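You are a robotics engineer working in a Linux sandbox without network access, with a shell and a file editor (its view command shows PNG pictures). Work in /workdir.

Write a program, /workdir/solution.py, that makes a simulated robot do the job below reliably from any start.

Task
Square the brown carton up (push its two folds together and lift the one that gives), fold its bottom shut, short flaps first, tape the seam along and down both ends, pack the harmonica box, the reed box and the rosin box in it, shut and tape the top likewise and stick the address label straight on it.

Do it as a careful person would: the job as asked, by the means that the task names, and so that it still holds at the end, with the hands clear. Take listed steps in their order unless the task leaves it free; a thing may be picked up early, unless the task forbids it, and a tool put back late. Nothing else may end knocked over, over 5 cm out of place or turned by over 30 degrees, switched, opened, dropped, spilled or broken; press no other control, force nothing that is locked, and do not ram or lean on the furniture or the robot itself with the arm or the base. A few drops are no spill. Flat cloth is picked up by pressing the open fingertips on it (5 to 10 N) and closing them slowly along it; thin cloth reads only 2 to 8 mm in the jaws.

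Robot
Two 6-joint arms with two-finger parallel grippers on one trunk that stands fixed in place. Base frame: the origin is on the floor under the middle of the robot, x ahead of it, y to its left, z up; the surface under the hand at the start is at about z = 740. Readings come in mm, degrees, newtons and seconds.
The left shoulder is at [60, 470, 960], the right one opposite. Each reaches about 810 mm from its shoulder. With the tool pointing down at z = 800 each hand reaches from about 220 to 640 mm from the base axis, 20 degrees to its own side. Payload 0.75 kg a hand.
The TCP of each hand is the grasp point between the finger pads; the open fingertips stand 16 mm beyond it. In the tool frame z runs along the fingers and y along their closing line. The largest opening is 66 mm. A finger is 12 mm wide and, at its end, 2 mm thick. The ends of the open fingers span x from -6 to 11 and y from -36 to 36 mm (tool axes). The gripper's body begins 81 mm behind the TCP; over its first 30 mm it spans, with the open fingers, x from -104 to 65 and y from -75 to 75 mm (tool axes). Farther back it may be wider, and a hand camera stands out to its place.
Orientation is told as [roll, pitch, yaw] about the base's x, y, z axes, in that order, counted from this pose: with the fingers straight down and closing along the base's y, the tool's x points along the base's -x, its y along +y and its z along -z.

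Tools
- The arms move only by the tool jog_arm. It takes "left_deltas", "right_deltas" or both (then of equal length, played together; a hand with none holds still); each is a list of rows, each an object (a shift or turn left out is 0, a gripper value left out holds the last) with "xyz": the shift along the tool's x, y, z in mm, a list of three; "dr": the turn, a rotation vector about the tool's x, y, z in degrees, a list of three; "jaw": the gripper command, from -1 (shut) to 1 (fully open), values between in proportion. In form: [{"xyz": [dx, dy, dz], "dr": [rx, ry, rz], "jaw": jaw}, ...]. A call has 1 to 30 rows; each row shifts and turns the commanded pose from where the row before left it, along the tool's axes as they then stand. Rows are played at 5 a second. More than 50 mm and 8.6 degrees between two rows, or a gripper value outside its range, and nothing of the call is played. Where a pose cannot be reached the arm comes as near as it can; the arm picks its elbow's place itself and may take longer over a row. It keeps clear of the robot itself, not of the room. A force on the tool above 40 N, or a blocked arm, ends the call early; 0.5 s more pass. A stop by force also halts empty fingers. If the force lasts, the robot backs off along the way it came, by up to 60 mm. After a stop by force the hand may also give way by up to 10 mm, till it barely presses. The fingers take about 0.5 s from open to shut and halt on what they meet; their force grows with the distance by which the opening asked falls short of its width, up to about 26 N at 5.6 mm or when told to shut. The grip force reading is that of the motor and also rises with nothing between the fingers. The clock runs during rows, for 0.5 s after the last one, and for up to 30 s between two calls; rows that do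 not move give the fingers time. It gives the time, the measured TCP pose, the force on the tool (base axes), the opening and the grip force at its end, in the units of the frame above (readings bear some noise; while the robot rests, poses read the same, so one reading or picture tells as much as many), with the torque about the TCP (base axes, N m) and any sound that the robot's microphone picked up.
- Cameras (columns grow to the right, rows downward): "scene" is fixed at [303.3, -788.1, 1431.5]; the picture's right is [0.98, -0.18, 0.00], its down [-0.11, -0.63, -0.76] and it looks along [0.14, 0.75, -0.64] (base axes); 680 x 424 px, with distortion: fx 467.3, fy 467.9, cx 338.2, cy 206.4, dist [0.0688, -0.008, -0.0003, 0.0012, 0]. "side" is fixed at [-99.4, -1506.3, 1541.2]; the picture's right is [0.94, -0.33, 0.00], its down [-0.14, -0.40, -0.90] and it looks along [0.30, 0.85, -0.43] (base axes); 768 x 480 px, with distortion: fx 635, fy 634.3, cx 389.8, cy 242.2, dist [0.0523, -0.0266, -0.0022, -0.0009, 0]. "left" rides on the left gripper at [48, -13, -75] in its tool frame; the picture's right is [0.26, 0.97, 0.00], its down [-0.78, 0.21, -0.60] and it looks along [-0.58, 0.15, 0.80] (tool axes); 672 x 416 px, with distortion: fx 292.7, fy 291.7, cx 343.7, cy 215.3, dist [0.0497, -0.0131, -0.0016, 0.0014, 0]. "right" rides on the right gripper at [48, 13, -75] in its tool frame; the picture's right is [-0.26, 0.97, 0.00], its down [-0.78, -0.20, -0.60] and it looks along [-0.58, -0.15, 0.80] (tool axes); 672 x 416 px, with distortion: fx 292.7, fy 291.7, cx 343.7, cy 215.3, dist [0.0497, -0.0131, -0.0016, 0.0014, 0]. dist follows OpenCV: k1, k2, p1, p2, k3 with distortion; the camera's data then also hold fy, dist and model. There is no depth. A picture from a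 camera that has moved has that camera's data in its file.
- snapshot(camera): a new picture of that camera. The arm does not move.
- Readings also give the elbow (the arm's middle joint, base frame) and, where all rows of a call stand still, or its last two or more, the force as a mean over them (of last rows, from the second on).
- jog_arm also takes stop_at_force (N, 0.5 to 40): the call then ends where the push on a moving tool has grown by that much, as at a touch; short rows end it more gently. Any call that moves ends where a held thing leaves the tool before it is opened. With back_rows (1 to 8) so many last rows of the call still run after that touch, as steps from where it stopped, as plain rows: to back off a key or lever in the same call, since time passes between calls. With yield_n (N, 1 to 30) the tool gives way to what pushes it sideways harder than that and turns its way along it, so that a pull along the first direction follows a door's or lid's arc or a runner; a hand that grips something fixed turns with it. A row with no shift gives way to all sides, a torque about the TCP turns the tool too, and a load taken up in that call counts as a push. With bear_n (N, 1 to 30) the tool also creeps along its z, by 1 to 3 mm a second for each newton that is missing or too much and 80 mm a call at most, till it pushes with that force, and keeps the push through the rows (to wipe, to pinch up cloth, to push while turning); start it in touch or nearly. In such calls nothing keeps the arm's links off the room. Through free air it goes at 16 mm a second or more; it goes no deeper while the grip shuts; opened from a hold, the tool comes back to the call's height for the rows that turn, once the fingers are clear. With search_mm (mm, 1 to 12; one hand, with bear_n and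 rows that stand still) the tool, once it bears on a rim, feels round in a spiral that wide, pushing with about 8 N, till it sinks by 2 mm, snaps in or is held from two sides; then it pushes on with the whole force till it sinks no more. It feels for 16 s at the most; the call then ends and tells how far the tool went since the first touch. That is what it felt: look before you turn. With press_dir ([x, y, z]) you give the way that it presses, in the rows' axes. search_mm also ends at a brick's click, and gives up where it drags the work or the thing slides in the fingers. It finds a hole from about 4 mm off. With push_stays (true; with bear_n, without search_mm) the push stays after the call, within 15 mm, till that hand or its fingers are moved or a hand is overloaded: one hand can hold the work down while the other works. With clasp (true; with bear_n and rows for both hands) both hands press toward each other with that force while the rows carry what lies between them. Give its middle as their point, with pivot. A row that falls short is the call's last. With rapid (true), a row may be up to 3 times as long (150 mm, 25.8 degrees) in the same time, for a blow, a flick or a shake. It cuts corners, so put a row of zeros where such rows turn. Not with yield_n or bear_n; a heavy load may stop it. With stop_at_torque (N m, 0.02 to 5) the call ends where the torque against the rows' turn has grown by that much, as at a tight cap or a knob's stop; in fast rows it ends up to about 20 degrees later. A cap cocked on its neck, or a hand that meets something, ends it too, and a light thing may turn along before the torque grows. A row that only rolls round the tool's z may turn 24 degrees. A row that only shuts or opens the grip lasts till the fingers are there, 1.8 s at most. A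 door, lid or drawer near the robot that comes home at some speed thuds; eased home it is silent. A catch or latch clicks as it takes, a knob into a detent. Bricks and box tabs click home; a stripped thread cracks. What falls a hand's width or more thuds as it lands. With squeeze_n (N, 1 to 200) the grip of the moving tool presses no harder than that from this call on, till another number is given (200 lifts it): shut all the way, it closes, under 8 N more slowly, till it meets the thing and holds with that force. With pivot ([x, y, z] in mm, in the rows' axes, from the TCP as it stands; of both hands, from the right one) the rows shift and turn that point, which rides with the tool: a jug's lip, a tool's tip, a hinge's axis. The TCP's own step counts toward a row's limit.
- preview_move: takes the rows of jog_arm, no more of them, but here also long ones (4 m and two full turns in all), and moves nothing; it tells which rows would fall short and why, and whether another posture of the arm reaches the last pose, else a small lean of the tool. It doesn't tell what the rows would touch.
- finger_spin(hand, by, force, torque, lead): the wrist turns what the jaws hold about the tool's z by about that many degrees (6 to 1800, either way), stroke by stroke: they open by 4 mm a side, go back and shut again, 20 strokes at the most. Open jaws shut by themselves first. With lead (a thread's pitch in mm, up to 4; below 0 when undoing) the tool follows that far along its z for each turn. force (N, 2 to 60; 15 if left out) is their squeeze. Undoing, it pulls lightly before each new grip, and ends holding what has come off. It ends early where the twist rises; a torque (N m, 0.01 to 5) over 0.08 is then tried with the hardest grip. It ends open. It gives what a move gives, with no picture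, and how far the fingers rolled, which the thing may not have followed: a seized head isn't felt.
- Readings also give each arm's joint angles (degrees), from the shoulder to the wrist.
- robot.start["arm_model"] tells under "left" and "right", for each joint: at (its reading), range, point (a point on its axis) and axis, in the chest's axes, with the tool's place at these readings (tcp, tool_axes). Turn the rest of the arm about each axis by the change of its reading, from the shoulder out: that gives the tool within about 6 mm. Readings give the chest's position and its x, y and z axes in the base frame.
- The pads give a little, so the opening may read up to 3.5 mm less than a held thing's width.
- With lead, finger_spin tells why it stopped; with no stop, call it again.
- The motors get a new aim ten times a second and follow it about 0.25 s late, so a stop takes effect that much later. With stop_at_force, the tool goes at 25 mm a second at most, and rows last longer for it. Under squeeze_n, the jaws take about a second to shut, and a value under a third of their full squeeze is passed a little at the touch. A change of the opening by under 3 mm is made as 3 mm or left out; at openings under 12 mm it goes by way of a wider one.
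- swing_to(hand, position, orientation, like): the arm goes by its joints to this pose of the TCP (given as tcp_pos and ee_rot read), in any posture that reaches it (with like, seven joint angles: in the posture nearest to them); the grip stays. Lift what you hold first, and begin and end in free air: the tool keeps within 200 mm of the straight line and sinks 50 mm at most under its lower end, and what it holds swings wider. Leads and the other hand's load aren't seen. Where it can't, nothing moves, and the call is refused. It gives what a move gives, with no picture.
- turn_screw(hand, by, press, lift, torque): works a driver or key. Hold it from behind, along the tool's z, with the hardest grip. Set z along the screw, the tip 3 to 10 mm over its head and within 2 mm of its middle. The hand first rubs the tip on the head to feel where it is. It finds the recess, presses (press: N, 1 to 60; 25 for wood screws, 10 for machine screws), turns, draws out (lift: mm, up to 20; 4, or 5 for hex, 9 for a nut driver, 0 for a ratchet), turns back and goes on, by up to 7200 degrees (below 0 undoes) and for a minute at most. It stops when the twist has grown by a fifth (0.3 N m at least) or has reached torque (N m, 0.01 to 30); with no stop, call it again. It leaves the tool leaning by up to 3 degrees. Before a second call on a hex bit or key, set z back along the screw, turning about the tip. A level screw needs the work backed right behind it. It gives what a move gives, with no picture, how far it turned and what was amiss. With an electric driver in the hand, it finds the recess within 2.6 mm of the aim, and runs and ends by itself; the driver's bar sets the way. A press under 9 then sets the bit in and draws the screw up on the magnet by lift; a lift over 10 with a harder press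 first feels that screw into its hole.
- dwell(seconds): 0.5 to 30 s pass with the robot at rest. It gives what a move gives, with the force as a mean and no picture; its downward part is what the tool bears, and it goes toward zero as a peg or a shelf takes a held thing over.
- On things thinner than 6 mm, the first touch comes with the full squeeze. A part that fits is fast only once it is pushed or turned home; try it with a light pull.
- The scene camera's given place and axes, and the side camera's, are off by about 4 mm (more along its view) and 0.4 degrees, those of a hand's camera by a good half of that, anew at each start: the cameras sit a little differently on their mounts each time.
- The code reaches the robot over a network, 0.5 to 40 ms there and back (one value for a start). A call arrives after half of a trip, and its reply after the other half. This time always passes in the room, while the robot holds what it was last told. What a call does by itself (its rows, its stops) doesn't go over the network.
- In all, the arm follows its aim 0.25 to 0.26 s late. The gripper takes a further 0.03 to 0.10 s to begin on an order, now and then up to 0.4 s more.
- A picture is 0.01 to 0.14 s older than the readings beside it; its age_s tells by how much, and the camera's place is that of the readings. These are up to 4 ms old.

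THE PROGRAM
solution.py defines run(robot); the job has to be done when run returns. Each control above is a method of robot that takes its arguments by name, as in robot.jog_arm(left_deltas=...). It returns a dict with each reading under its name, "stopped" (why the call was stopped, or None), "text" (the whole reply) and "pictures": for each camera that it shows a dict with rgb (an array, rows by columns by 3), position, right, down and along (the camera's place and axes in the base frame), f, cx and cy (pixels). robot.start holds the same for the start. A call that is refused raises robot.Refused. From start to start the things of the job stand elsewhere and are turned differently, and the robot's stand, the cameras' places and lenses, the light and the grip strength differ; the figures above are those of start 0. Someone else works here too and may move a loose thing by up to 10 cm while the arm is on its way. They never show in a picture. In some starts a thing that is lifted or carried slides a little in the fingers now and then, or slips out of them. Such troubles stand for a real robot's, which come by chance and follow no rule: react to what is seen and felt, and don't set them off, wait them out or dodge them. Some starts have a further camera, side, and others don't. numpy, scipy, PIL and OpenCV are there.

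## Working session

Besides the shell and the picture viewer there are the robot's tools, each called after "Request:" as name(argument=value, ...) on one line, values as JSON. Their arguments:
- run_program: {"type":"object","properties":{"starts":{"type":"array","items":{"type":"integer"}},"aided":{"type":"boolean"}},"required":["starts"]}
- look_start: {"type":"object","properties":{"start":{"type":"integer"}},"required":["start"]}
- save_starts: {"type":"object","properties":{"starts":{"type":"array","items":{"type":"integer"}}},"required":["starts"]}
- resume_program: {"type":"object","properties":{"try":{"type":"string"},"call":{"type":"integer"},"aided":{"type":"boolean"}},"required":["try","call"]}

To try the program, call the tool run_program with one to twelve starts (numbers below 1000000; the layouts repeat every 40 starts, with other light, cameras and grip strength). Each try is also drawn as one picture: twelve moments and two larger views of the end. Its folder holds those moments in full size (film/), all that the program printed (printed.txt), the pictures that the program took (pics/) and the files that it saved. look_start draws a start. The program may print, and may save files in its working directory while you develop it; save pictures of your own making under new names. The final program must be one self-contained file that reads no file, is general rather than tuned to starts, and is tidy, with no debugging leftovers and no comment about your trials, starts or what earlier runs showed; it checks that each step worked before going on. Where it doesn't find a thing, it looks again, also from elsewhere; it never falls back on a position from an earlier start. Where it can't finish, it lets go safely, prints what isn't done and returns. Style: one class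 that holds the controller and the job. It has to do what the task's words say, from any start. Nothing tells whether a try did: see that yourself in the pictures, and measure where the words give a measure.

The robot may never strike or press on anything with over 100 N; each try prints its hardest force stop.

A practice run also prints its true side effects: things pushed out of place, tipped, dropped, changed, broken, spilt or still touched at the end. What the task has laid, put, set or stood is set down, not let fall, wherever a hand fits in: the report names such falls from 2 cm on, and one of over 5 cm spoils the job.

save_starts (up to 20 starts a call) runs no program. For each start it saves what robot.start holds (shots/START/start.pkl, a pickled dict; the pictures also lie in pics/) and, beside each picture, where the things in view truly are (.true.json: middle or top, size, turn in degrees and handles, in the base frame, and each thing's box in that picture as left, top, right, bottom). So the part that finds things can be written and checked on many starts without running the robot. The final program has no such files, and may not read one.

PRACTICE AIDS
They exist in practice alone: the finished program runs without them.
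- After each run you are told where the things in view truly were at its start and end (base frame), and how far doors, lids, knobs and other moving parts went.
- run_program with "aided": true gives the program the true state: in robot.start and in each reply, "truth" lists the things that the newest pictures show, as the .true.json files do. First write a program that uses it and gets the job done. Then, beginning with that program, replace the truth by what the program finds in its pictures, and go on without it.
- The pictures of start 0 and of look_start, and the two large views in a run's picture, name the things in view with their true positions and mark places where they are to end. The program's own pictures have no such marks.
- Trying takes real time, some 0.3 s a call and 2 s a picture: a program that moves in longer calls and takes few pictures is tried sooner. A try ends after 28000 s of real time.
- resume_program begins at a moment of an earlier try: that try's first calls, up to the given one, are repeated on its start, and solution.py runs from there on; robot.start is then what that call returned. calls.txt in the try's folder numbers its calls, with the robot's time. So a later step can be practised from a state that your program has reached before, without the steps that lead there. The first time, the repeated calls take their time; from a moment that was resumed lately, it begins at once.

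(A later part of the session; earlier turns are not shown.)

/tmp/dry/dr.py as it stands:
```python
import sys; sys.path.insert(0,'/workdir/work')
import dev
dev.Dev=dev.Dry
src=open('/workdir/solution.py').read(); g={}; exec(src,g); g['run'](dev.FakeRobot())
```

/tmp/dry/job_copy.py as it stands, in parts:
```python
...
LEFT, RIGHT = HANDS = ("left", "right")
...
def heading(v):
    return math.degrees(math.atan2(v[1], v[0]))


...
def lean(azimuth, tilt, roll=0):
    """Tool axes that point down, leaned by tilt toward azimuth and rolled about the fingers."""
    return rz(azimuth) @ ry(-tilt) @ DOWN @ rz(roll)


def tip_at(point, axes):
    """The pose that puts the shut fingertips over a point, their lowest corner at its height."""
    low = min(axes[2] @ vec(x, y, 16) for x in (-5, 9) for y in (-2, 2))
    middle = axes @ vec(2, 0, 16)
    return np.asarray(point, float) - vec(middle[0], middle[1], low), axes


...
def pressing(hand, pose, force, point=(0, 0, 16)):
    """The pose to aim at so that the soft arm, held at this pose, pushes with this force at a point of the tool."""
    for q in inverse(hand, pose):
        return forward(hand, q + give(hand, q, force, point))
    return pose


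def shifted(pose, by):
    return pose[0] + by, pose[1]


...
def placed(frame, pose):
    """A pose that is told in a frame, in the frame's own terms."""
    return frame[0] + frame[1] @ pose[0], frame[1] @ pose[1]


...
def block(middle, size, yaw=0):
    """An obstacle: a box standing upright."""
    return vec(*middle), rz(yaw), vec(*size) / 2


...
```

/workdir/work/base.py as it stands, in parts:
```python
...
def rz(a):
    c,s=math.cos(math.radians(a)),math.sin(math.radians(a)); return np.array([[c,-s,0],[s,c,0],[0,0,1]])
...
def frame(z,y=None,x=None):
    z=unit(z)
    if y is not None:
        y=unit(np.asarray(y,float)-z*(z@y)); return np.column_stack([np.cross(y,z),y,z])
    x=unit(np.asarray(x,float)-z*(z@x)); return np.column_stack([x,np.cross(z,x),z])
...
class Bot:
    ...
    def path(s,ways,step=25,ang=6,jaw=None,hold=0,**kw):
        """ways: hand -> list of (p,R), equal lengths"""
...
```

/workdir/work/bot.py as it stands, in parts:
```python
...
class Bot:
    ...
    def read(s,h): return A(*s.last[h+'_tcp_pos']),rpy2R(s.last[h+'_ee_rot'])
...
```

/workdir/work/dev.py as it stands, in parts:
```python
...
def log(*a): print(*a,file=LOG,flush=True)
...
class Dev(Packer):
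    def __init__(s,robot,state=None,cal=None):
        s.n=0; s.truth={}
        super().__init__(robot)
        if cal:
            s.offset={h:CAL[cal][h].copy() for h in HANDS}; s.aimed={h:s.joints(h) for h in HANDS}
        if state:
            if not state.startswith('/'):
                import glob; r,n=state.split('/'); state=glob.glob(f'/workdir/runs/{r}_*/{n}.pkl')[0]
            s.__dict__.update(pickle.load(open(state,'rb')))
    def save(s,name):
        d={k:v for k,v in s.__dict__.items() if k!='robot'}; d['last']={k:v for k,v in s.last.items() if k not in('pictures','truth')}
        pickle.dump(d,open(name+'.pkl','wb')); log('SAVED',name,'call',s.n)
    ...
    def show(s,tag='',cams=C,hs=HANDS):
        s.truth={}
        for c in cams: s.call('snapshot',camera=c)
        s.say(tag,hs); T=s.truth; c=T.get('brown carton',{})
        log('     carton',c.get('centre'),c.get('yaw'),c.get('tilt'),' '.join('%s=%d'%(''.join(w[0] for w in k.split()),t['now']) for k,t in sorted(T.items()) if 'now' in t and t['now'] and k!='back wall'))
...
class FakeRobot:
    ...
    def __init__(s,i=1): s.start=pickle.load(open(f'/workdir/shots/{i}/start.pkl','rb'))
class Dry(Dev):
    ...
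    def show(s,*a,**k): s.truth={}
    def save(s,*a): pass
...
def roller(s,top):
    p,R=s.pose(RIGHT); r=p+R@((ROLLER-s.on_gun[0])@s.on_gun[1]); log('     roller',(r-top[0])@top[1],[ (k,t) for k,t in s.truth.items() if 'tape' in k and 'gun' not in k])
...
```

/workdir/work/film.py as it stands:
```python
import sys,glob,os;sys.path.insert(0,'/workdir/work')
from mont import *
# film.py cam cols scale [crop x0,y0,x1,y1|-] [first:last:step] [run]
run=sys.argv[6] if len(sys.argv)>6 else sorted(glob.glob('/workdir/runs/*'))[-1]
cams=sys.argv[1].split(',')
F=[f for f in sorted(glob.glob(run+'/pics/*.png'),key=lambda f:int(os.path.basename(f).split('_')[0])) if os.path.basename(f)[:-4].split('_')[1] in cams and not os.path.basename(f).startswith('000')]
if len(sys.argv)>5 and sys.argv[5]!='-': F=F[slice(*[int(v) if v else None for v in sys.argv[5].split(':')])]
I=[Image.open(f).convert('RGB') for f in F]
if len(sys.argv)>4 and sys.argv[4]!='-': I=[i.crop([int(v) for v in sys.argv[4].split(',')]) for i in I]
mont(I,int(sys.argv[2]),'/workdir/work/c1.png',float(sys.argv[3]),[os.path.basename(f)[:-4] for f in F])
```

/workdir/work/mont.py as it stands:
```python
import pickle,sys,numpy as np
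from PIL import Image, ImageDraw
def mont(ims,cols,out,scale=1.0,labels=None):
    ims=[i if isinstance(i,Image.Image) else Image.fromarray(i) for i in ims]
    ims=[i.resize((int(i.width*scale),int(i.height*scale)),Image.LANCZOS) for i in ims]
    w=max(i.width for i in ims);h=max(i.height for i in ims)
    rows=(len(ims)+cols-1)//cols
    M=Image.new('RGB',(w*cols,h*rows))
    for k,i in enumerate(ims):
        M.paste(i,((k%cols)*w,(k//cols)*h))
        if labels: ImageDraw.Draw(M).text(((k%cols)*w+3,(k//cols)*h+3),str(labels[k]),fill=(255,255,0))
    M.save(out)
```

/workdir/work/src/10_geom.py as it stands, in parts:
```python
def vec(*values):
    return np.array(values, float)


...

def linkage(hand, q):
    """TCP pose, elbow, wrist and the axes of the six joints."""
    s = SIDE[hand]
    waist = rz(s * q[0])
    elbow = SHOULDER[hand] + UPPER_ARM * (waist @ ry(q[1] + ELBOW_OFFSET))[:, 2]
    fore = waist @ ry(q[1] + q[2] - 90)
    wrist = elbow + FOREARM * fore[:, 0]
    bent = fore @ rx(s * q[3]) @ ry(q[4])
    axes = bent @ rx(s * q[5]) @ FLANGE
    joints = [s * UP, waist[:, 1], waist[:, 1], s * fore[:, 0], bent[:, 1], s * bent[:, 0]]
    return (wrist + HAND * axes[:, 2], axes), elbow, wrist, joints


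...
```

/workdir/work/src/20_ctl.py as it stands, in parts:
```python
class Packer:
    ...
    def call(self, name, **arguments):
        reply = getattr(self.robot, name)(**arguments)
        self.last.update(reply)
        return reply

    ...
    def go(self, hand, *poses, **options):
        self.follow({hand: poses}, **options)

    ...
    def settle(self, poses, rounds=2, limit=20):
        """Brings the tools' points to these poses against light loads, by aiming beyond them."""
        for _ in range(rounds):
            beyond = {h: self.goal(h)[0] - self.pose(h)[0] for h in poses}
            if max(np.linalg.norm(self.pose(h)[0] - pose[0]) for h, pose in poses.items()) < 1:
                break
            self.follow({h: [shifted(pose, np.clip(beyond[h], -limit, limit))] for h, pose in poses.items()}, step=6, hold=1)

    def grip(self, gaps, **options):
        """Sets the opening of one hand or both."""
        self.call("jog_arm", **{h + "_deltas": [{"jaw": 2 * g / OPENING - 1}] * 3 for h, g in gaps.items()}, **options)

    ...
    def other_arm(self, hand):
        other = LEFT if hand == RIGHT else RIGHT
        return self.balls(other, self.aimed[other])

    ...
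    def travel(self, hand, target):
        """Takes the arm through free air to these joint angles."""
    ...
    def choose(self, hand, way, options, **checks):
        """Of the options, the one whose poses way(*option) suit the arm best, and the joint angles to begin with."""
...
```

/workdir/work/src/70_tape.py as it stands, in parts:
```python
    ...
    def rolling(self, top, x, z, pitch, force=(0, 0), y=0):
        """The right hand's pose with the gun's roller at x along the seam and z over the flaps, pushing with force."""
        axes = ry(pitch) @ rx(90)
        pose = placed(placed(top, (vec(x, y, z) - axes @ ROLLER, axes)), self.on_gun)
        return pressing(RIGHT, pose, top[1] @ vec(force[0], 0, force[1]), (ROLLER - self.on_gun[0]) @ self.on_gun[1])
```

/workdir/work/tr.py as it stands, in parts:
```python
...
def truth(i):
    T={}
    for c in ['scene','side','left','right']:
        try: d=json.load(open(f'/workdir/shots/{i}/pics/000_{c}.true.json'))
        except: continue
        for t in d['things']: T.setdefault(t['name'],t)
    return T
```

View /workdir/work/c1.png

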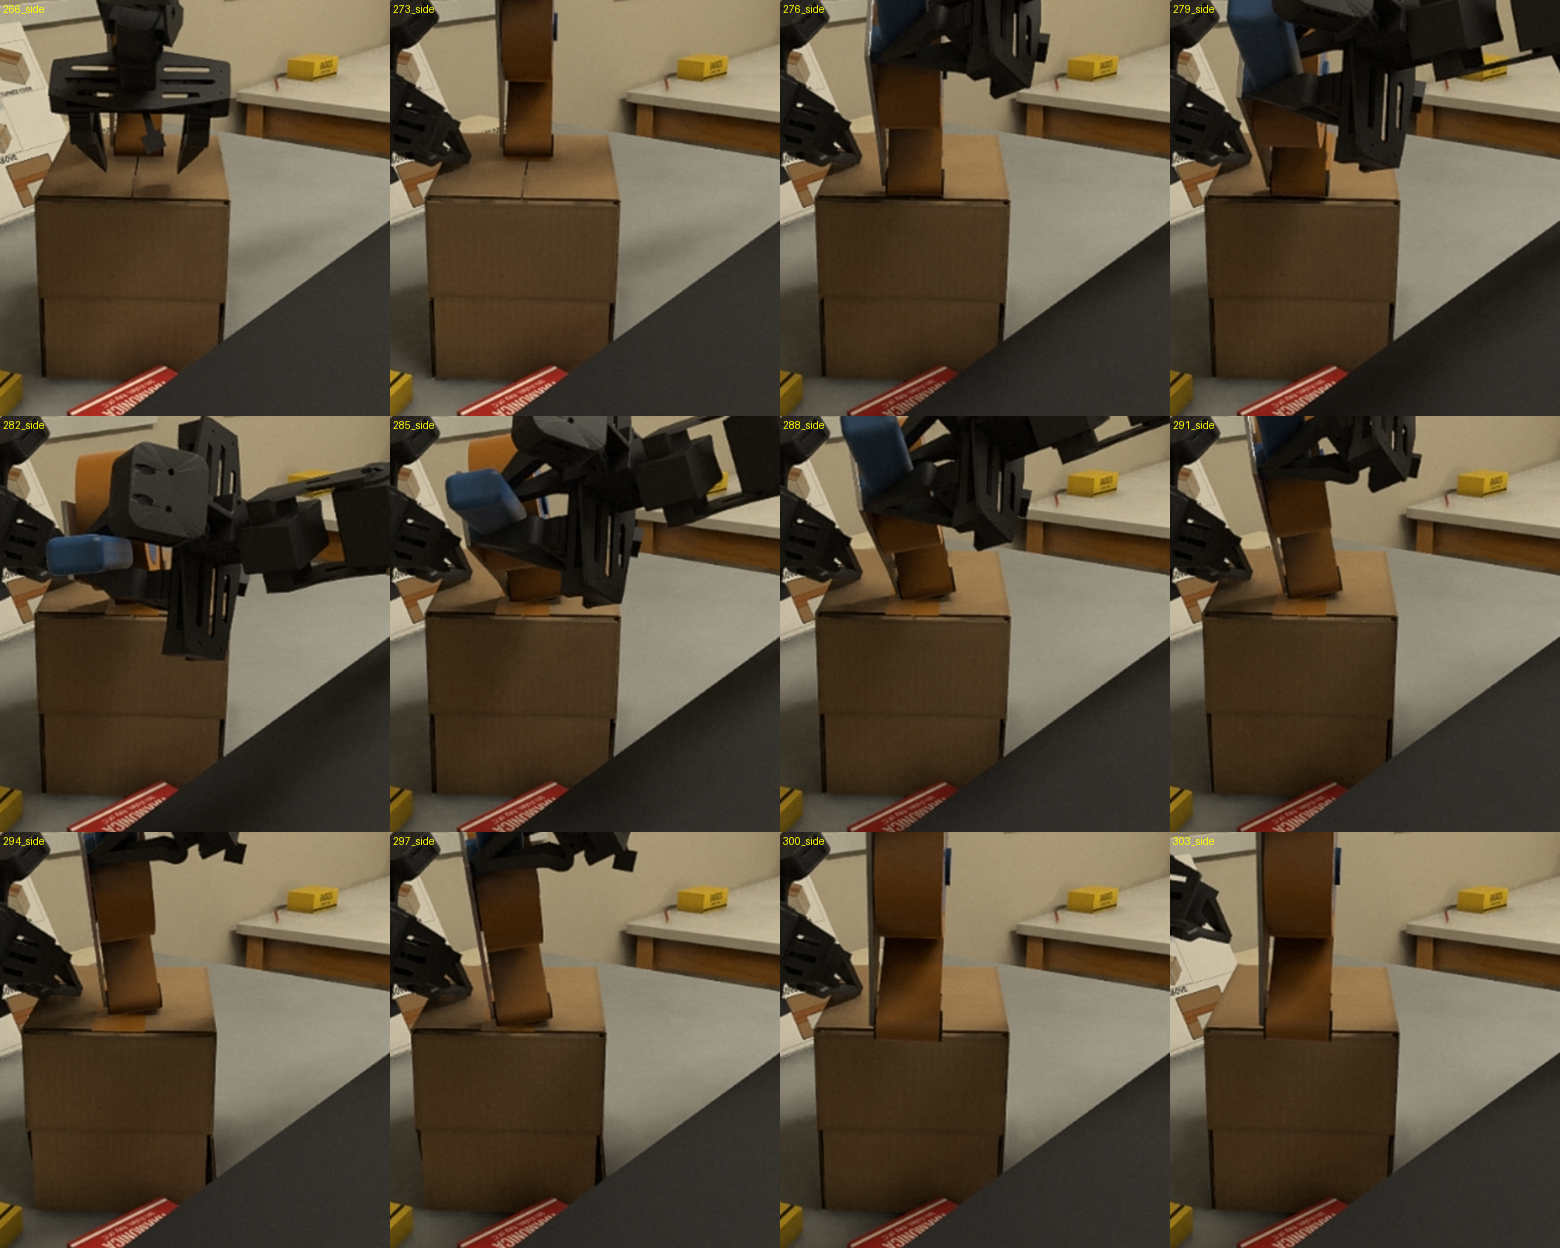

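View /workdir/work/c2.png

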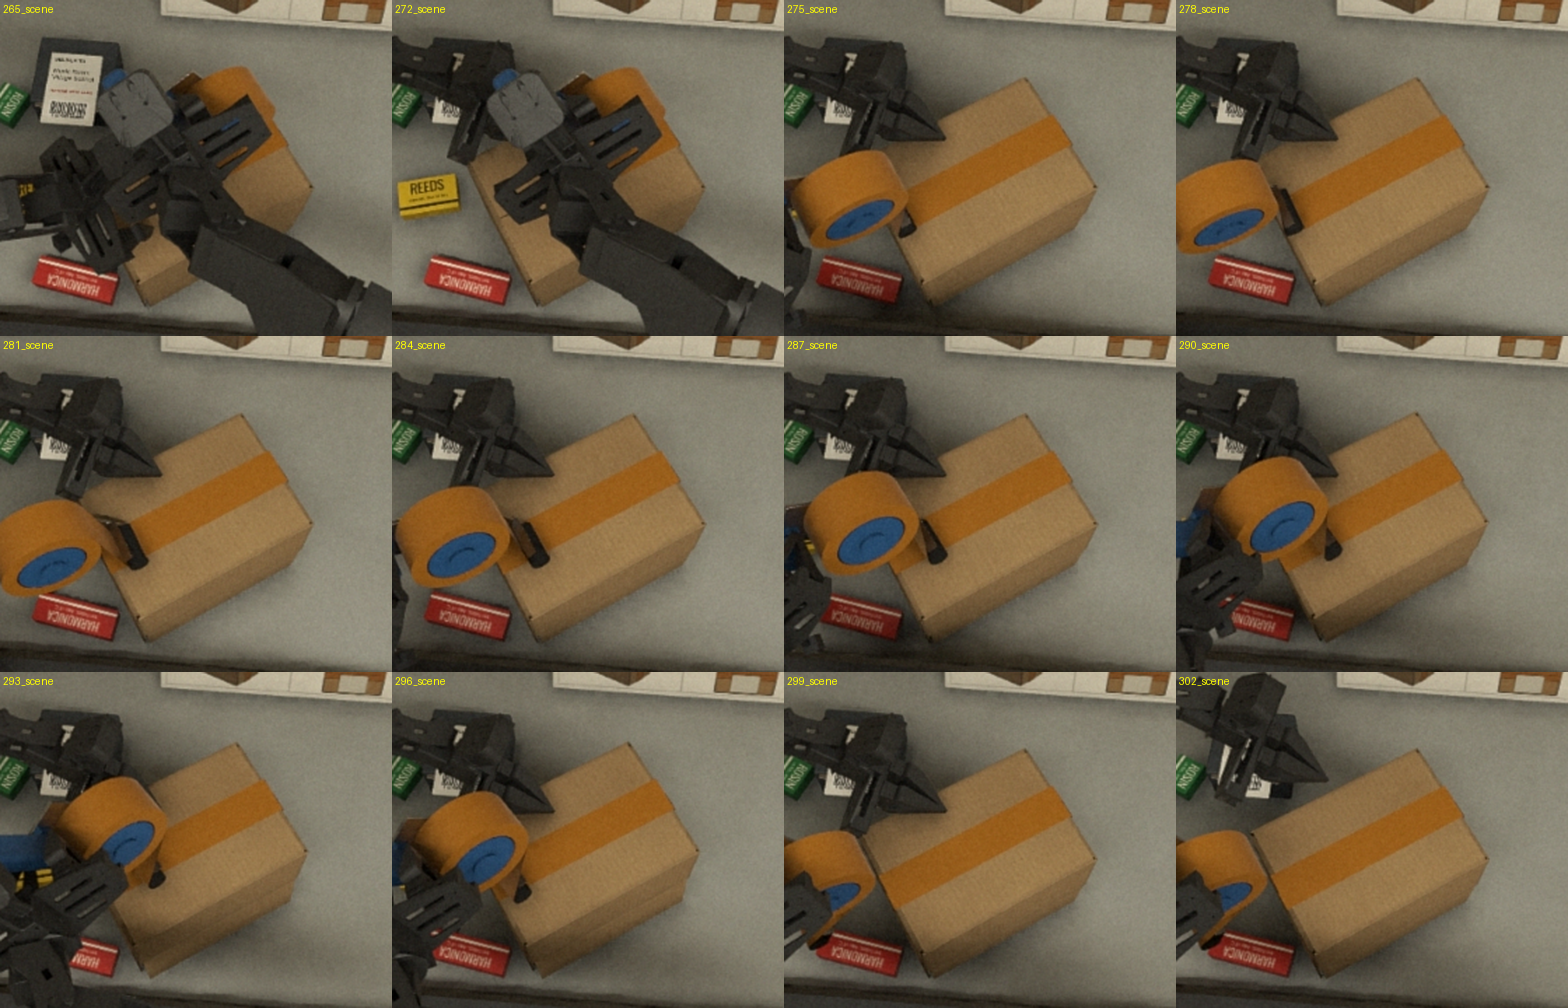

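```bash
cd /workdir
cat >> work/src/70_tape.py <<'E'

    def tape(self, top):
        """With the left hand on the shut flaps: tapes up the right end, along the seam and down the left end."""
        end = LENGTH + 11
        first = [(end + 30, -55, 88), (end, -55, 88), (end, -55, 88, (-5, 0)), (end, -5, 88, (-5, 0)), (end, 4, 86, (-2.5, 0)),
                 (end - 7, 15, 84), (LENGTH - 12, 14, 80, (0, -3)), (LENGTH - 25, 14, 78, (0, -6)), (5, 14, 75, (0, -6))]
        second = [(20 - LENGTH, 14, 62, (0, -6)), (-LENGTH - 4, 13, 52, (0, -3)), (-end - 9, 6, 40), (-end - 7, -6, 30),
                  (-end, -10, 25, (5, 0)), (-end, -58, 25, (5, 0))]
        cut = [(-LENGTH - max(11, 29 * cos(117 - pitch)), -58, pitch, (3, 0)) for pitch in (40, 50, 58, 66)] + [(-end - 70, -58, 66), (-end - 80, 0, 66)]
        first, second, cut = ([self.rolling(top, *step) for step in steps] for steps in (first, second, cut))

        def aside(azimuth, tilt, roll, height=0):
            return placed(top, tip_at((-10, 60 + height / 2, 2 + height), lean(azimuth, tilt, roll)))

        _, q = self.choose(RIGHT, lambda: first + second + cut, [()], ignore=("carton",))
        self.travel(RIGHT, q)
        self.settle({RIGHT: first[0]})
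        self.go(RIGHT, *first[1:3], step=5, hold=2)
        self.show("on"); self.roller(top)
        self.go(RIGHT, *first[3:], step=6)
        self.show("half"); self.roller(top)
        self.go(LEFT, shifted(self.pose(LEFT), 15 * UP), placed(top, tip_at((-130, 30, 60), lean(-10, 45, 0))), step=10)
        self.grip({LEFT: 0})
        option, q = self.choose(LEFT, lambda *o: [aside(*o, 30), aside(*o)], itertools.product((-45, -60, -75), (50, 60), (0, 180)),
                                ignore=("carton",), other=self.other_arm(LEFT))
        self.travel(LEFT, q)
        self.go(LEFT, aside(*option), pressing(LEFT, aside(*option), -12 * UP), step=6)
        self.save("t1")
        for pose in second + cut:
            self.go(RIGHT, pose, step=6)
            self.show("second", ("side",)); self.roller(top)
        self.go(LEFT, aside(*option, 50), step=10)
        self.show("free")

    def return_gun(self, gun):
        grasp = placed(gun, self.on_gun)
        _, q = self.choose(RIGHT, lambda: [shifted(grasp, 90 * UP), shifted(grasp, 25 * UP)], [()])
        self.travel(RIGHT, q)
        self.go(RIGHT, shifted(grasp, 20 * UP))
        self.go(RIGHT, grasp, step=5)
        self.burden[RIGHT], self.load[RIGHT] = (0, np.zeros(3)), np.zeros((0, 4))
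        self.go(RIGHT, grasp, hold=1)
        self.show("down")
        self.grip({RIGHT: 50})
        self.go(RIGHT, shifted(grasp, 70 * UP), step=10)
        self.room["gun"] = block(gun[0], (307, 125, 58), heading(gun[1][:, 0]))
        self.show("back")
E
cat >> work/src/20_ctl.py <<'E'

    def look(self, hand, target, views):
        """Points a hand's camera at target from the best of views: azimuth, tilt and distance of its line of sight."""
        place, axes = CAMERA[hand]

        def way(azimuth, tilt, reach, roll):
            sight = lean(azimuth, tilt, roll)
            tool = sight @ rz(-90) @ axes.T
            return [(target - reach * sight[:, 2] - tool @ place, tool)]

        _, q = self.choose(hand, way, [(*view, roll) for view in views for roll in (0, 45, -45, 90, -90, 180)], other=self.other_arm(hand))
        self.travel(hand, q)
        return self.call("snapshot", camera=hand)
E
python3 - <<'E'
import pickle,numpy as np,sys
sys.path.insert(0,'/workdir/work')
s=pickle.load(open('/workdir/shots/1/start.pkl','rb'))
print(s.keys()); print({k:(v if k!='rgb' else v.shape) for k,v in s['pictures']['left'].items()})
E
cat work/base.py | head -80; cat work/cal3.py
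```

```text
dict_keys(['stopped', 'text', 'clock', 'left_tcp_pos', 'left_ee_rot', 'left_force', 'left_moment', 'left_finger_gap', 'left_grasp_force', 'left_joint angles', 'left_elbow', 'right_tcp_pos', 'right_ee_rot', 'right_force', 'right_moment', 'right_finger_gap', 'right_grasp_force', 'right_joint angles', 'right_elbow', 'chest position', 'chest axes', 'pictures', 'arm_model'])
{'position': array([ 282.4,  114.7, 1083. ]), 'right': array([-0.2529,  0.9674,  0.0181]), 'down': array([0.7833, 0.1937, 0.5907]), 'along': array([ 0.5679,  0.1635, -0.8067]), 'f': 292.7, 'cx': 343.7, 'cy': 215.3, 'fy': 291.7, 'dist': array([ 0.0497, -0.0131, -0.0016,  0.0014,  0.    ]), 'model': 'radial', 'age_s': 0.028, 'rgb': (416, 672, 3)}
import math, time, pickle
import numpy as np, cv2
from scipy.spatial.transform import Rotation as Rot
from scipy.optimize import least_squares
TABLE=740.0
A=lambda *v: np.array(v,float)
def unit(v): v=np.asarray(v,float); return v/np.linalg.norm(v)
def rx(a):
    c,s=math.cos(math.radians(a)),math.sin(math.radians(a)); return np.array([[1,0,0],[0,c,-s],[0,s,c]])
def ry(a):
    c,s=math.cos(math.radians(a)),math.sin(math.radians(a)); return np.array([[c,0,s],[0,1,0],[-s,0,c]])
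def rz(a):
    c,s=math.cos(math.radians(a)),math.sin(math.radians(a)); return np.array([[c,-s,0],[s,c,0],[0,0,1]])
def rv(v): return cv2.Rodrigues(np.radians(np.asarray(v,float)))[0]
def vr(R): return np.degrees(Rot.from_matrix(R).as_rotvec())
DOWN=np.diag([-1.,1,-1])
def rpy2R(r): return rz(r[2])@ry(r[1])@rx(r[0])@DOWN
def R2rpy(R): return Rot.from_matrix(R@DOWN.T).as_euler('xyz',degrees=True)
def frame(z,y=None,x=None):
    z=unit(z)
    if y is not None:
        y=unit(np.asarray(y,float)-z*(z@y)); return np.column_stack([np.cross(y,z),y,z])
    x=unit(np.asarray(x,float)-z*(z@x)); return np.column_stack([x,np.cross(z,x),z])
SG={'left':-1,'right':1}
SH={'left':A(60,470,960),'right':A(60,-470,960)}
L1,L2,L3,OFF=305.9,300.,199.8,11.31
F2T=np.array([[0,0,1.],[0,1,0],[-1,0,0]])
LIM=np.array([[-175,175],[-104,70],[2,178],[-175,175],[-105,126],[-175,175.]])
def q6(q): return np.array([q[0],q[1],q[3],q[4],q[5],q[6]],float)
def fk(h,q,full=False):
    s=SG[h]; R0=rz(s*q[0]); e=SH[h]+R0@ry(q[1]+OFF)@A(0,0,L1)
    R1=R0@ry(q[1]+q[2]-90); w=e+R1[:,0]*L2
    R2=R1@rx(s*q[3])@ry(q[4]); R3=R2@rx(s*q[5]); p=w+R3[:,0]*L3
    if full: return p,R3@F2T,e,w,[A(0,0,s),R0[:,1],R0[:,1],s*R1[:,0],R2[:,1],s*R2[:,0]],[SH[h],SH[h],e,w,w,w]
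    return p,R3@F2T
def ik(h,p,R,near=None):
    s=SG[h]; w=p-R[:,2]*L3-SH[h]; d=np.linalg.norm(w)
    if d>L1+L2-1 or d<120: return []
    az=math.degrees(math.atan2(w[1],w[0])); r=math.hypot(w[0],w[1])
    a=math.degrees(math.atan2(r,w[2]))-math.degrees(math.acos((L1*L1+d*d-L2*L2)/(2*L1*d)))
    er,ez=L1*math.sin(math.radians(a)),L1*math.cos(math.radians(a))
    f=math.degrees(math.atan2(ez-w[2],r-er)); q2=a-OFF; q3=f+90-q2
    M=(rz(az)@ry(f)).T@R@F2T.T
    b=math.degrees(math.acos(np.clip(M[0,0],-1,1)))
    r1=math.degrees(math.atan2(M[1,0],-M[2,0])); r2=math.degrees(math.atan2(M[0,1],M[0,2]))
    wrap=lambda x:(x+180)%360-180
    out=[A(s*az,q2,q3,s*r1,b,s*r2),A(s*az,q2,q3,s*wrap(r1+180),-b,s*wrap(r2+180))]
    out=[q for q in out if np.all(q>=LIM[:,0]) and np.all(q<=LIM[:,1])]
    if near is not None: out.sort(key=lambda q:np.abs(q-near).max())
    return out
class Cam:
    def __init__(s,d):
        s.rgb=d.get('rgb'); s.p=A(*d['position']); R=np.column_stack([d['right'],d['down'],d['along']]); u,_,v=np.linalg.svd(R); s.R=u@v
        s.K=np.array([[d['f'],0,d['cx']],[0,d.get('fy',d['f']),d['cy']],[0,0,1.]]); s.D=np.array(d.get('dist',[0]*5),float)
    def proj(s,P,p=None,R=None):
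        c=(np.atleast_2d(P)-(s.p if p is None else p))@(s.R if R is None else R); z=np.maximum(c[:,2],1e-3); x,y=c[:,0]/z,c[:,1]/z
        r2=np.minimum(x*x+y*y,3.0); k1,k2,p1,p2,k3=s.D; g=1+k1*r2+k2*r2*r2
        return np.column_stack([s.K[0,0]*(x*g+2*p1*x*y+p2*(r2+2*x*x))+s.K[0,2],s.K[1,1]*(y*g+p1*(r2+2*y*y)+2*p2*x*y)+s.K[1,2]])
    def rays(s,uv):
        n=cv2.undistortPointsIter(np.asarray(uv,float).reshape(-1,1,2),s.K,s.D,None,None,(3,20,1e-6)).reshape(-1,2)
        return np.column_stack([n,np.ones(len(n))])@s.R.T
    def plane(s,uv,z):
        d=s.rays(uv); return s.p+d*((z-s.p[2])/d[:,2])[:,None]
class Bot:
    def __init__(s,robot):
        s.r=robot; s.last=dict(robot.start); s.cmd={}; s.log=[]
        for h in SG: s.cmd[h]=s.read(h)
    def read(s,h): return A(*s.last[h+'_tcp_pos']),rpy2R(s.last[h+'_ee_rot'])
    def q(s,h): return q6(s.last[h+'_joint angles'])
    def take(s,r):
        s.last.update({k:v for k,v in r.items() if k!='pictures'}); return r
    def swing(s,h,p,R,like=None):
        k={} if like is None else {'like':[float(v) for v in np.insert(like,2,0)]}
        r=s.take(s.r.swing_to(hand=h,position=[float(v) for v in p],orientation=[float(v) for v in R2rpy(R)],**k)); s.cmd[h]=(A(*p),R); return r
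    def path(s,ways,step=25,ang=6,jaw=None,hold=0,**kw):
        """ways: hand -> list of (p,R), equal lengths"""
        rows={h:[] for h in ways}; poses={h:[] for h in ways}; cur={h:s.cmd[h] for h in ways}
        for k in range(len(next(iter(ways.values())))):
            n=1
            for h in ways:
import sys;sys.path.insert(0,'/workdir/work')
from edge import *
import base
np.set_printoptions(suppress=True,linewidth=200,precision=2)
run=sys.argv[1]
D=pickle.load(open(f'runs/{run}/cal2.pkl','rb'))
def grav(h,q):
    p,R,e,w,ax,pt=fk(h,q,True);z=R[:,2]
    ms=[(0.8,SH[h]+(e-SH[h])*.7,1),(0.75,e+(w-e)*.55,2),(0.75,w+z*85-R[:,0]*15,5)]
    t=np.zeros(6)
    for m,c,l in ms:
        for j in range(l+1): t[j]+=ax[j]@np.cross((c-pt[j])/1000,[0,0,-9.81*m])
    return t
for h in SG:
    E=[d for d in D if d['h']==h]
    for d in E:
        cam=Cam(d['pic']);d['cam']=cam;pr,Rr=d['read'];d['g']=grav(h,d['q'])
        d['rel']=(Rr.T@(cam.p-pr),Rr.T@cam.R)
    cp=np.mean([d['rel'][0] for d in E],0);cR=Rot.from_matrix([d['rel'][1] for d in E]).mean().as_matrix()
    G=dict(off=6,cam=6,comp=6,back=6,err=6,base=3,brot=2,len=2,gain=6,sin=6,cos=6,sagR=1,sagp=1,foc=1,geo=3)
    def pose(d,x):
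        q0=d['q'];q=q0+x['off']+x['comp']*d['g']+x['back']*np.tanh(d['g']/.03)+x['err']*(q0-d['qc'])+x['gain']*q0/100+x['sin']*np.sin(np.radians(q0))+x['cos']*np.cos(np.radians(q0))
        p,R,e,w,_,_=fk(h,q,True);p=p+unit(e-SH[h])*x['len'][0]+unit(w-e)*x['len'][1]
        R=rv(np.cross(R[:,2],[0,0,-1])*x['sagR'])@R@rv(x['cam'][3:]);B=rv([*x['brot'],0])
        return SH[h]+B@(p+R@(cp+x['cam'][:3])-SH[h])+x['base'],B@R@cR
    def res(d,p,R,x):
        P,q,n,I=d['obs'];P=P+(I<8)[:,None]*((P-[390,-250,0])*[x['geo'][0]/135,x['geo'][1]/205,0]+[0,0,x['geo'][2]]);return ((d['cam'].proj(P,p,R)-q)*n).sum(1)
    for names in ['geo','base brot geo','len geo','gain geo','sin cos geo','comp back geo','err geo','sagR geo','base brot len sin cos comp back err geo']:
        ns=['off','cam']+names.split()
        def full(y):
            x={k:np.zeros(n) for k,n in G.items()};i=0
            for k in ns: x[k]=y[i:i+G[k]];i+=G[k]
            return x
        def f(y): x=full(y);return np.concatenate([res(d,*pose(d,x),x) for d in E]+[y*.5])
        r=least_squares(f,np.zeros(sum(G[k] for k in ns)),loss='soft_l1',f_scale=.7);x=full(r.x)
        print(h,'med %.3f'%np.median(abs(r.fun)),*[f'{k}{x[k]}' for k in ns])
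```

```bash
cd /workdir; python3 - <<'E'
p='work/src/20_ctl.py'; s=open(p).read()
s=s.replace("place, axes = CAMERA[hand]","place, axes = self.mount[hand]").replace("sight @ rz(-90) @ axes.T","sight @ rz(90) @ axes.T")
s=s.replace("""        self.room = {"table\"""","""        self.mount = {h: seen_from(self.pose(h), camera_pose(robot.start["pictures"][h])) for h in HANDS}
        self.room = {"table\"""")
open(p,'w').write(s)
p='work/src/10_geom.py'; s=open(p).read()
s=s.replace('''def linkage(hand, q):''','''def seen_from(frame, pose):
    """A pose as it is told in a frame."""
    return (pose[0] - frame[0]) @ frame[1], frame[1].T @ pose[1]


def camera_pose(picture):
    axes = np.column_stack([picture["right"], picture["down"], picture["along"]])
    return vec(*picture["position"]), Rotation.from_matrix(axes).as_matrix()


def linkage(hand, q):''')
open(p,'w').write(s)
p='work/dev.py'; s=open(p).read()
s=s.replace("""        s.n=0; s.truth={}
        super().__init__(robot)""","""        s.n=0; s.truth={}
        if state:
            st=robot.start; robot0=FakeRobot(1); super().__init__(robot0); s.robot=robot
        else: super().__init__(robot)""")
open(p,'w').write(s)
E
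cat > solution.py <<'E'
import sys; sys.path.insert(0,'/workdir/work')
from dev import *
def run(robot):
    b=Dev(robot,'045/s7')
    top=(vec(360,-123,927),rz(-56))
    b.tape(top)
    b.save('s8')
    b.return_gun((vec(414,-586,769),rz(10)))
    log(b.truth.get('blue tape gun'))
    b.save('s9')
    r=b.look(RIGHT,top[0]+top[1]@vec(123,0,-30),[(124+a,t,220) for a in (0,-20,-40) for t in (60,50)]); log(r.keys())
    b.look(LEFT,top[0]+top[1]@vec(-123,0,-30),[(-56+a,t,220) for a in (0,-20,20) for t in (60,50)])
    b.save('s10')
E
cd /tmp/dry; python3 dr.py
```

```text
   right chooses () score 14
   left chooses (-45, 60, 0) score 30
   right chooses () score -6
()
[ 379. -609.  853.] 265 [(array([-38.,   4., 139.,  68.,  28.,  73.]), 46), (array([ -38.,    4.,  139., -112.,  -28., -107.]), 46)]
[ 379. -609.  788.] 260 [(array([-38.,  17., 141.,  97.,  26.,  41.]), -3), (array([ -38.,   17.,  141.,  -83.,  -26., -139.]), -3)]Traceback (most recent call last):
  File "/tmp/dry/dr.py", line 4, in <module>
    src=open('/workdir/solution.py').read(); g={}; exec(src,g); g['run'](dev.FakeRobot())
                                                                ~~~~~~~~^^^^^^^^^^^^^^^^^
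  File "<string>", line 8, in run
  File "/tmp/dry/job_copy.py", line 807, in return_gun
    _, q = self.choose(RIGHT, lambda: [shifted(grasp, 90 * UP), shifted(grasp, 25 * UP)], [()])
           ~~~~~~~~~~~^^^^^^^^^^^^^^^^^^^^^^^^^^^^^^^^^^^^^^^^^^^^^^^^^^^^^^^^^^^^^^^^^^^^^^^^^
  File "/workdir/work/dev.py", line 67, in _choose
    try: return Packer.choose(s,hand,way,options,**k)
                ~~~~~~~~~~~~~^^^^^^^^^^^^^^^^^^^^^^^^
  File "/tmp/dry/job_copy.py", line 478, in choose
    raise RuntimeError(f"the {hand} hand has no room or reach for the next move")
RuntimeError: the right hand has no room or reach for the next move
```

```bash
cd /workdir; sed -i 's/lambda: \[shifted(grasp, 90 \* UP), shifted(grasp, 25 \* UP)\], \[()\])/lambda: [shifted(grasp, 90 * UP), shifted(grasp, 45 * UP)], [()])/' work/src/70_tape.py; cd /tmp/dry; python3 dr.py
```

```text
   right chooses () score 14
   left chooses (-45, 60, 0) score 30
   right chooses () score 18
   right chooses (84, 60, 220, -90) score 32
   left chooses (-76, 60, 220, -45) score 32
```

Request:
resume_program(try="045_start1", call=204, aided=true)

```text
start 1: the program ran to its end; ended at 479 s after 59 calls; force stops 0; side effects: none; picture: runs/047_start1/film.png
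truly, at the start (base frame, mm): brown carton middle [390.0, -165.0, 742.0], turned -90.0 degrees; harmonica box middle [274.0, 33.0, 755.0], turned 102.0 degrees; brown carton inside top [345.0, -165.0, 828.0], turned -90.0 degrees; reed box middle [369.0, 109.0, 753.0], turned -75.0 degrees; rosin box middle [513.0, 178.0, 754.0], turned 156.0 degrees; address label middle [520.0, 70.0, 815.0], turned -90.0 degrees; brown carton back wall middle [390.0, -335.0, 752.0], turned to 178.0 degrees (shut 90.0, open 0.0); brown carton back top flap middle [484.0, -335.0, 752.0], turned to 0.0 degrees (shut 90.0, open 0.0); brown carton front top flap middle [484.0, -165.0, 742.0], turned to 0.0 degrees (shut 90.0, open 0.0); brown carton left wall middle [390.0, -130.0, 749.0], turned to 2.0 degrees (shut 90.0, open 0.0); brown carton left top flap middle [480.0, -130.0, 749.0], turned to 0.0 degrees (shut 90.0, open 0.0); brown carton back bottom flap middle [296.0, -335.0, 752.0], turned to 0.0 degrees (shut 90.0, open 0.0); brown carton front bottom flap middle [296.0, -165.0, 742.0], turned to 0.0 degrees (shut 90.0, open 0.0); brown carton left bottom flap middle [300.0, -130.0, 749.0], turned to 0.0 degrees (shut 90.0, open 0.0); label feeder middle [546.0, 70.0, 777.0], turned -90.0 degrees; blue tape gun middle [414.0, -586.0, 769.0], turned 10.0 degrees
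truly, at the end (base frame, mm): brown carton middle [288.0, -171.0, 876.0], turned -56.0 degrees; harmonica box middle [250.0, 33.0, 755.0], turned 81.0 degrees; brown carton inside top [360.0, -123.0, 921.0], turned -56.0 degrees; reed box middle [369.0, 109.0, 753.0], turned -75.0 degrees; rosin box middle [513.0, 178.0, 754.0], turned 156.0 degrees; address label middle [520.0, 70.0, 815.0], turned -90.0 degrees; brown carton right wall middle [429.0, -224.0, 876.0], turned to 89.6 degrees (shut 90.0, open 0.0); brown carton left wall middle [292.0, -22.0, 876.0], turned to 89.6 degrees (shut 90.0, open 0.0); brown carton right bottom flap middle [405.0, -188.0, 923.0], turned to 90.1 degrees (shut 90.0, open 0.0); brown carton left bottom flap middle [316.0, -58.0, 923.0], turned to 90.0 degrees (shut 90.0, open 0.0); brown carton right top flap middle [428.0, -224.0, 787.0], turned to 0.0 degrees (shut 90.0, open 0.0); brown carton left top flap middle [292.0, -22.0, 787.0], turned to -0.0 degrees (shut 90.0, open 0.0); brown carton front bottom flap middle [324.0, -147.0, 927.0], turned to 90.2 degrees (shut 90.0, open 0.0); brown carton back bottom flap middle [397.0, -99.0, 927.0], turned to 90.3 degrees (shut 90.0, open 0.0); brown carton back wall middle [433.0, -75.0, 876.0], turned to 90.4 degrees (shut 90.0, open 0.0); brown carton front top flap middle [289.0, -170.0, 783.0], turned to 2.0 degrees (shut 90.0, open 0.0)
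truly, parts that move: brown carton back wall turns from 90 (shut) to 0 (open) degrees: 178 at the start, 90.4 to 178 on the way, 90.4 at the end; brown carton back top flap turns from 90 (shut) to 0 (open) degrees: 0 at the start, 0 to 4.3 on the way, 0.8 at the end; brown carton front top flap turns from 90 (shut) to 0 (open) degrees: 0 at the start, -1.3 to 2.3 on the way, 2 at the end; brown carton left wall turns from 90 (shut) to 0 (open) degrees: 2 at the start, 2 to 89.6 on the way, 89.6 at the end; brown carton left top flap turns from 90 (shut) to 0 (open) degrees: 0 at the start, 0 to 0 on the way, -0 at the end; brown carton back bottom flap turns from 90 (shut) to 0 (open) degrees: 0 at the start, 0 to 90.3 on the way, 90.3 at the end; brown carton front bottom flap turns from 90 (shut) to 0 (open) degrees: 0 at the start, 0 to 90.3 on the way, 90.2 at the end; brown carton left bottom flap turns from 90 (shut) to 0 (open) degrees: 0 at the start, 0 to 90 on the way, 90 at the end
```

```bash
cd /workdir; work/lg | grep -v carton | cut -c1-200; python3 work/film.py left,right 2 1 - - ; cp work/c1.png work/c2.png; python3 work/film.py side 6 1.1 310,80,560,400 2:20
```

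```text
   right chooses () score 14
on #210 t=379 L p[307 -59 945] e[  6.1 -10.3  38. ] F[ 1 -2 20] g65.9 R p[ 454 -252 1052] e[  6.9 -11.   -0.1] F[ 8 -2 -4] g22.1
     roller [130.8  -0.1 -55.9] []
  SOUND heard: rip, rip, rip, rip
  SOUND heard: rip
half #214 t=389 L p[307 -59 945] e[  6.1 -10.3  38. ] F[ 1 -2 20] g65.9 R p[ 362 -114 1123] e[ 3.3 -2.  13.2] F[ 0 -6  0] g22.7
     roller [ 9.7  1.6 13.8] []
   left chooses (-45, 60, 0) score 30
  SOUND heard: rip
SAVED t1 call 219
  SOUND heard: rip, rip, rip
second #221 t=413 L p[404 -69 943] e[ 2.1 -7.2 37. ] F[ 0  0 18] g0.0 R p[ 279   11 1113] e[ 3.8 -1.7 11.5] F[ 0 -7 -3] g22.5
     roller [-101.4    0.8   12. ] []
second #223 t=415 L p[404 -69 944] e[ 2.2 -7.2 37.2] F[ 1  0 19] g0.0 R p[ 245   57 1100] e[-0.6 -0.2  4. ] F[  0 -10  -7] g21.8
     roller [-130.8   -2.1    9.1] []
second #225 t=418 L p[404 -69 944] e[ 2.1 -7.3 37.2] F[ 1  0 20] g0.0 R p[ 219   95 1078] e[-0.5 -1.1  4.1] F[  2 -14  -6] g21.8
     roller [-144.8   -1.6    8.6] []
second #227 t=420 L p[404 -69 944] e[ 2.  -7.4 37.2] F[ 0  1 18] g0.0 R p[ 208  113 1045] e[ 0.  -0.2  4.7] F[  1 -16  -6] g21.8
     roller [-143.1   -0.7   -3.3] []
  SOUND heard: rip
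second #229 t=421 L p[404 -69 943] e[ 1.9 -7.4 37.1] F[ 0  0 19] g0.0 R p[ 212  115 1028] e[-12.8   5.9   5.9] F[ -2 -12  -6] g22.3
     roller [-132.8    2.6   -6.8] []
  SOUND heard: rip
second #231 t=424 L p[404 -70 943] e[ 1.9 -7.5 37.1] F[ 0  0 18] g0.0 R p[212 115 980] e[-13.    5.9   6.5] F[-4  4 -1] g22.3
     roller [-131.8    2.4  -54. ] []
second #233 t=426 L p[404 -70 944] e[ 1.8 -7.5 37.2] F[ 0  0 19] g0.0 R p[ 230   88 1005] e[-5.5  3.7 -3.6] F[-2 16 -5] g22.3
     roller [-129.1    1.3  -60.9] []
second #235 t=428 L p[404 -70 943] e[ 1.8 -7.6 37.1] F[-1 -1 19] g0.0 R p[ 240   68 1026] e[-9.9  5.6 -1. ] F[-2 15 -2] g22.3
     roller [-132.8   -0.2  -58.8] []
second #237 t=429 L p[404 -70 943] e[ 1.7 -7.6 37.1] F[ 0  0 18] g0.0 R p[ 247   53 1040] e[-13.5   7.1   2.4] F[-3 15 -2] g22.3
     roller [-140.3   -0.4  -56.3] []
second #239 t=431 L p[404 -70 943] e[ 1.7 -7.6 37.1] F[ 0  0 18] g0.0 R p[ 257   37 1052] e[-15.1   8.8   6.8] F[-2 14  0] g22.3
     roller [-147.5   -0.6  -52.7] []
second #241 t=434 L p[403 -70 943] e[ 1.3 -7.5 37.1] F[ 0  1 19] g0.0 R p[ 226   86 1051] e[-0.2  0.1  3.9] F[  0 -12  -6] g22.3
     roller [-206.8    0.1  -54.6] []
  SOUND heard: snap
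second #243 t=436 L p[403 -70 943] e[ 1.3 -7.6 37.1] F[ 0  0 18] g0.0 R p[ 222   93 1109] e[ 0.4 -0.5  4. ] F[  0 -13 -10] g22.3
     roller [-215.4    0.8    3.7] []
free #246 t=439 L p[427 -54 988] e[-0.1  0.6 -7.2] F[ 1 -2 -4] g0.0 R p[ 221   94 1109] e[-0.  -0.2  4. ] F[  0 -11  -7] g22.3
SAVED s8 call 246
   right chooses () score 18
down #255 t=468 L p[429 -53 997] e[1.7 1.4 1.8] F[ 2 -2  0] g0.0 R p[ 380 -609  764] e[ 0.8 -0.4  0.6] F[-3  3  5] g21.8
back #259 t=472 L p[429 -53 997] e[2.  1.3 2. ] F[ 1 -1 -1] g0.0 R p[ 378 -609  832] e[-1.3 -0.1 -1. ] F[ 0  1 -5] g49.8
{'name': 'blue tape gun', 'centre': [418.0, -585.0, 769.0], 'size': [307.0, 125.0, 58.0], 'yaw': 10.0, 'tilt': 0, 'foot_top_z': [740.0, 798.0], 'handles': [[329.0, -618.0, 769.0]]}
SAVED s9 call 259
   right chooses (84, 60, 220, -90) score 32
dict_keys(['stopped', 'text', 'taken', 'truth', 'pictures'])
   left chooses (-76, 60, 220, -45) score 32
SAVED s10 call 263
```

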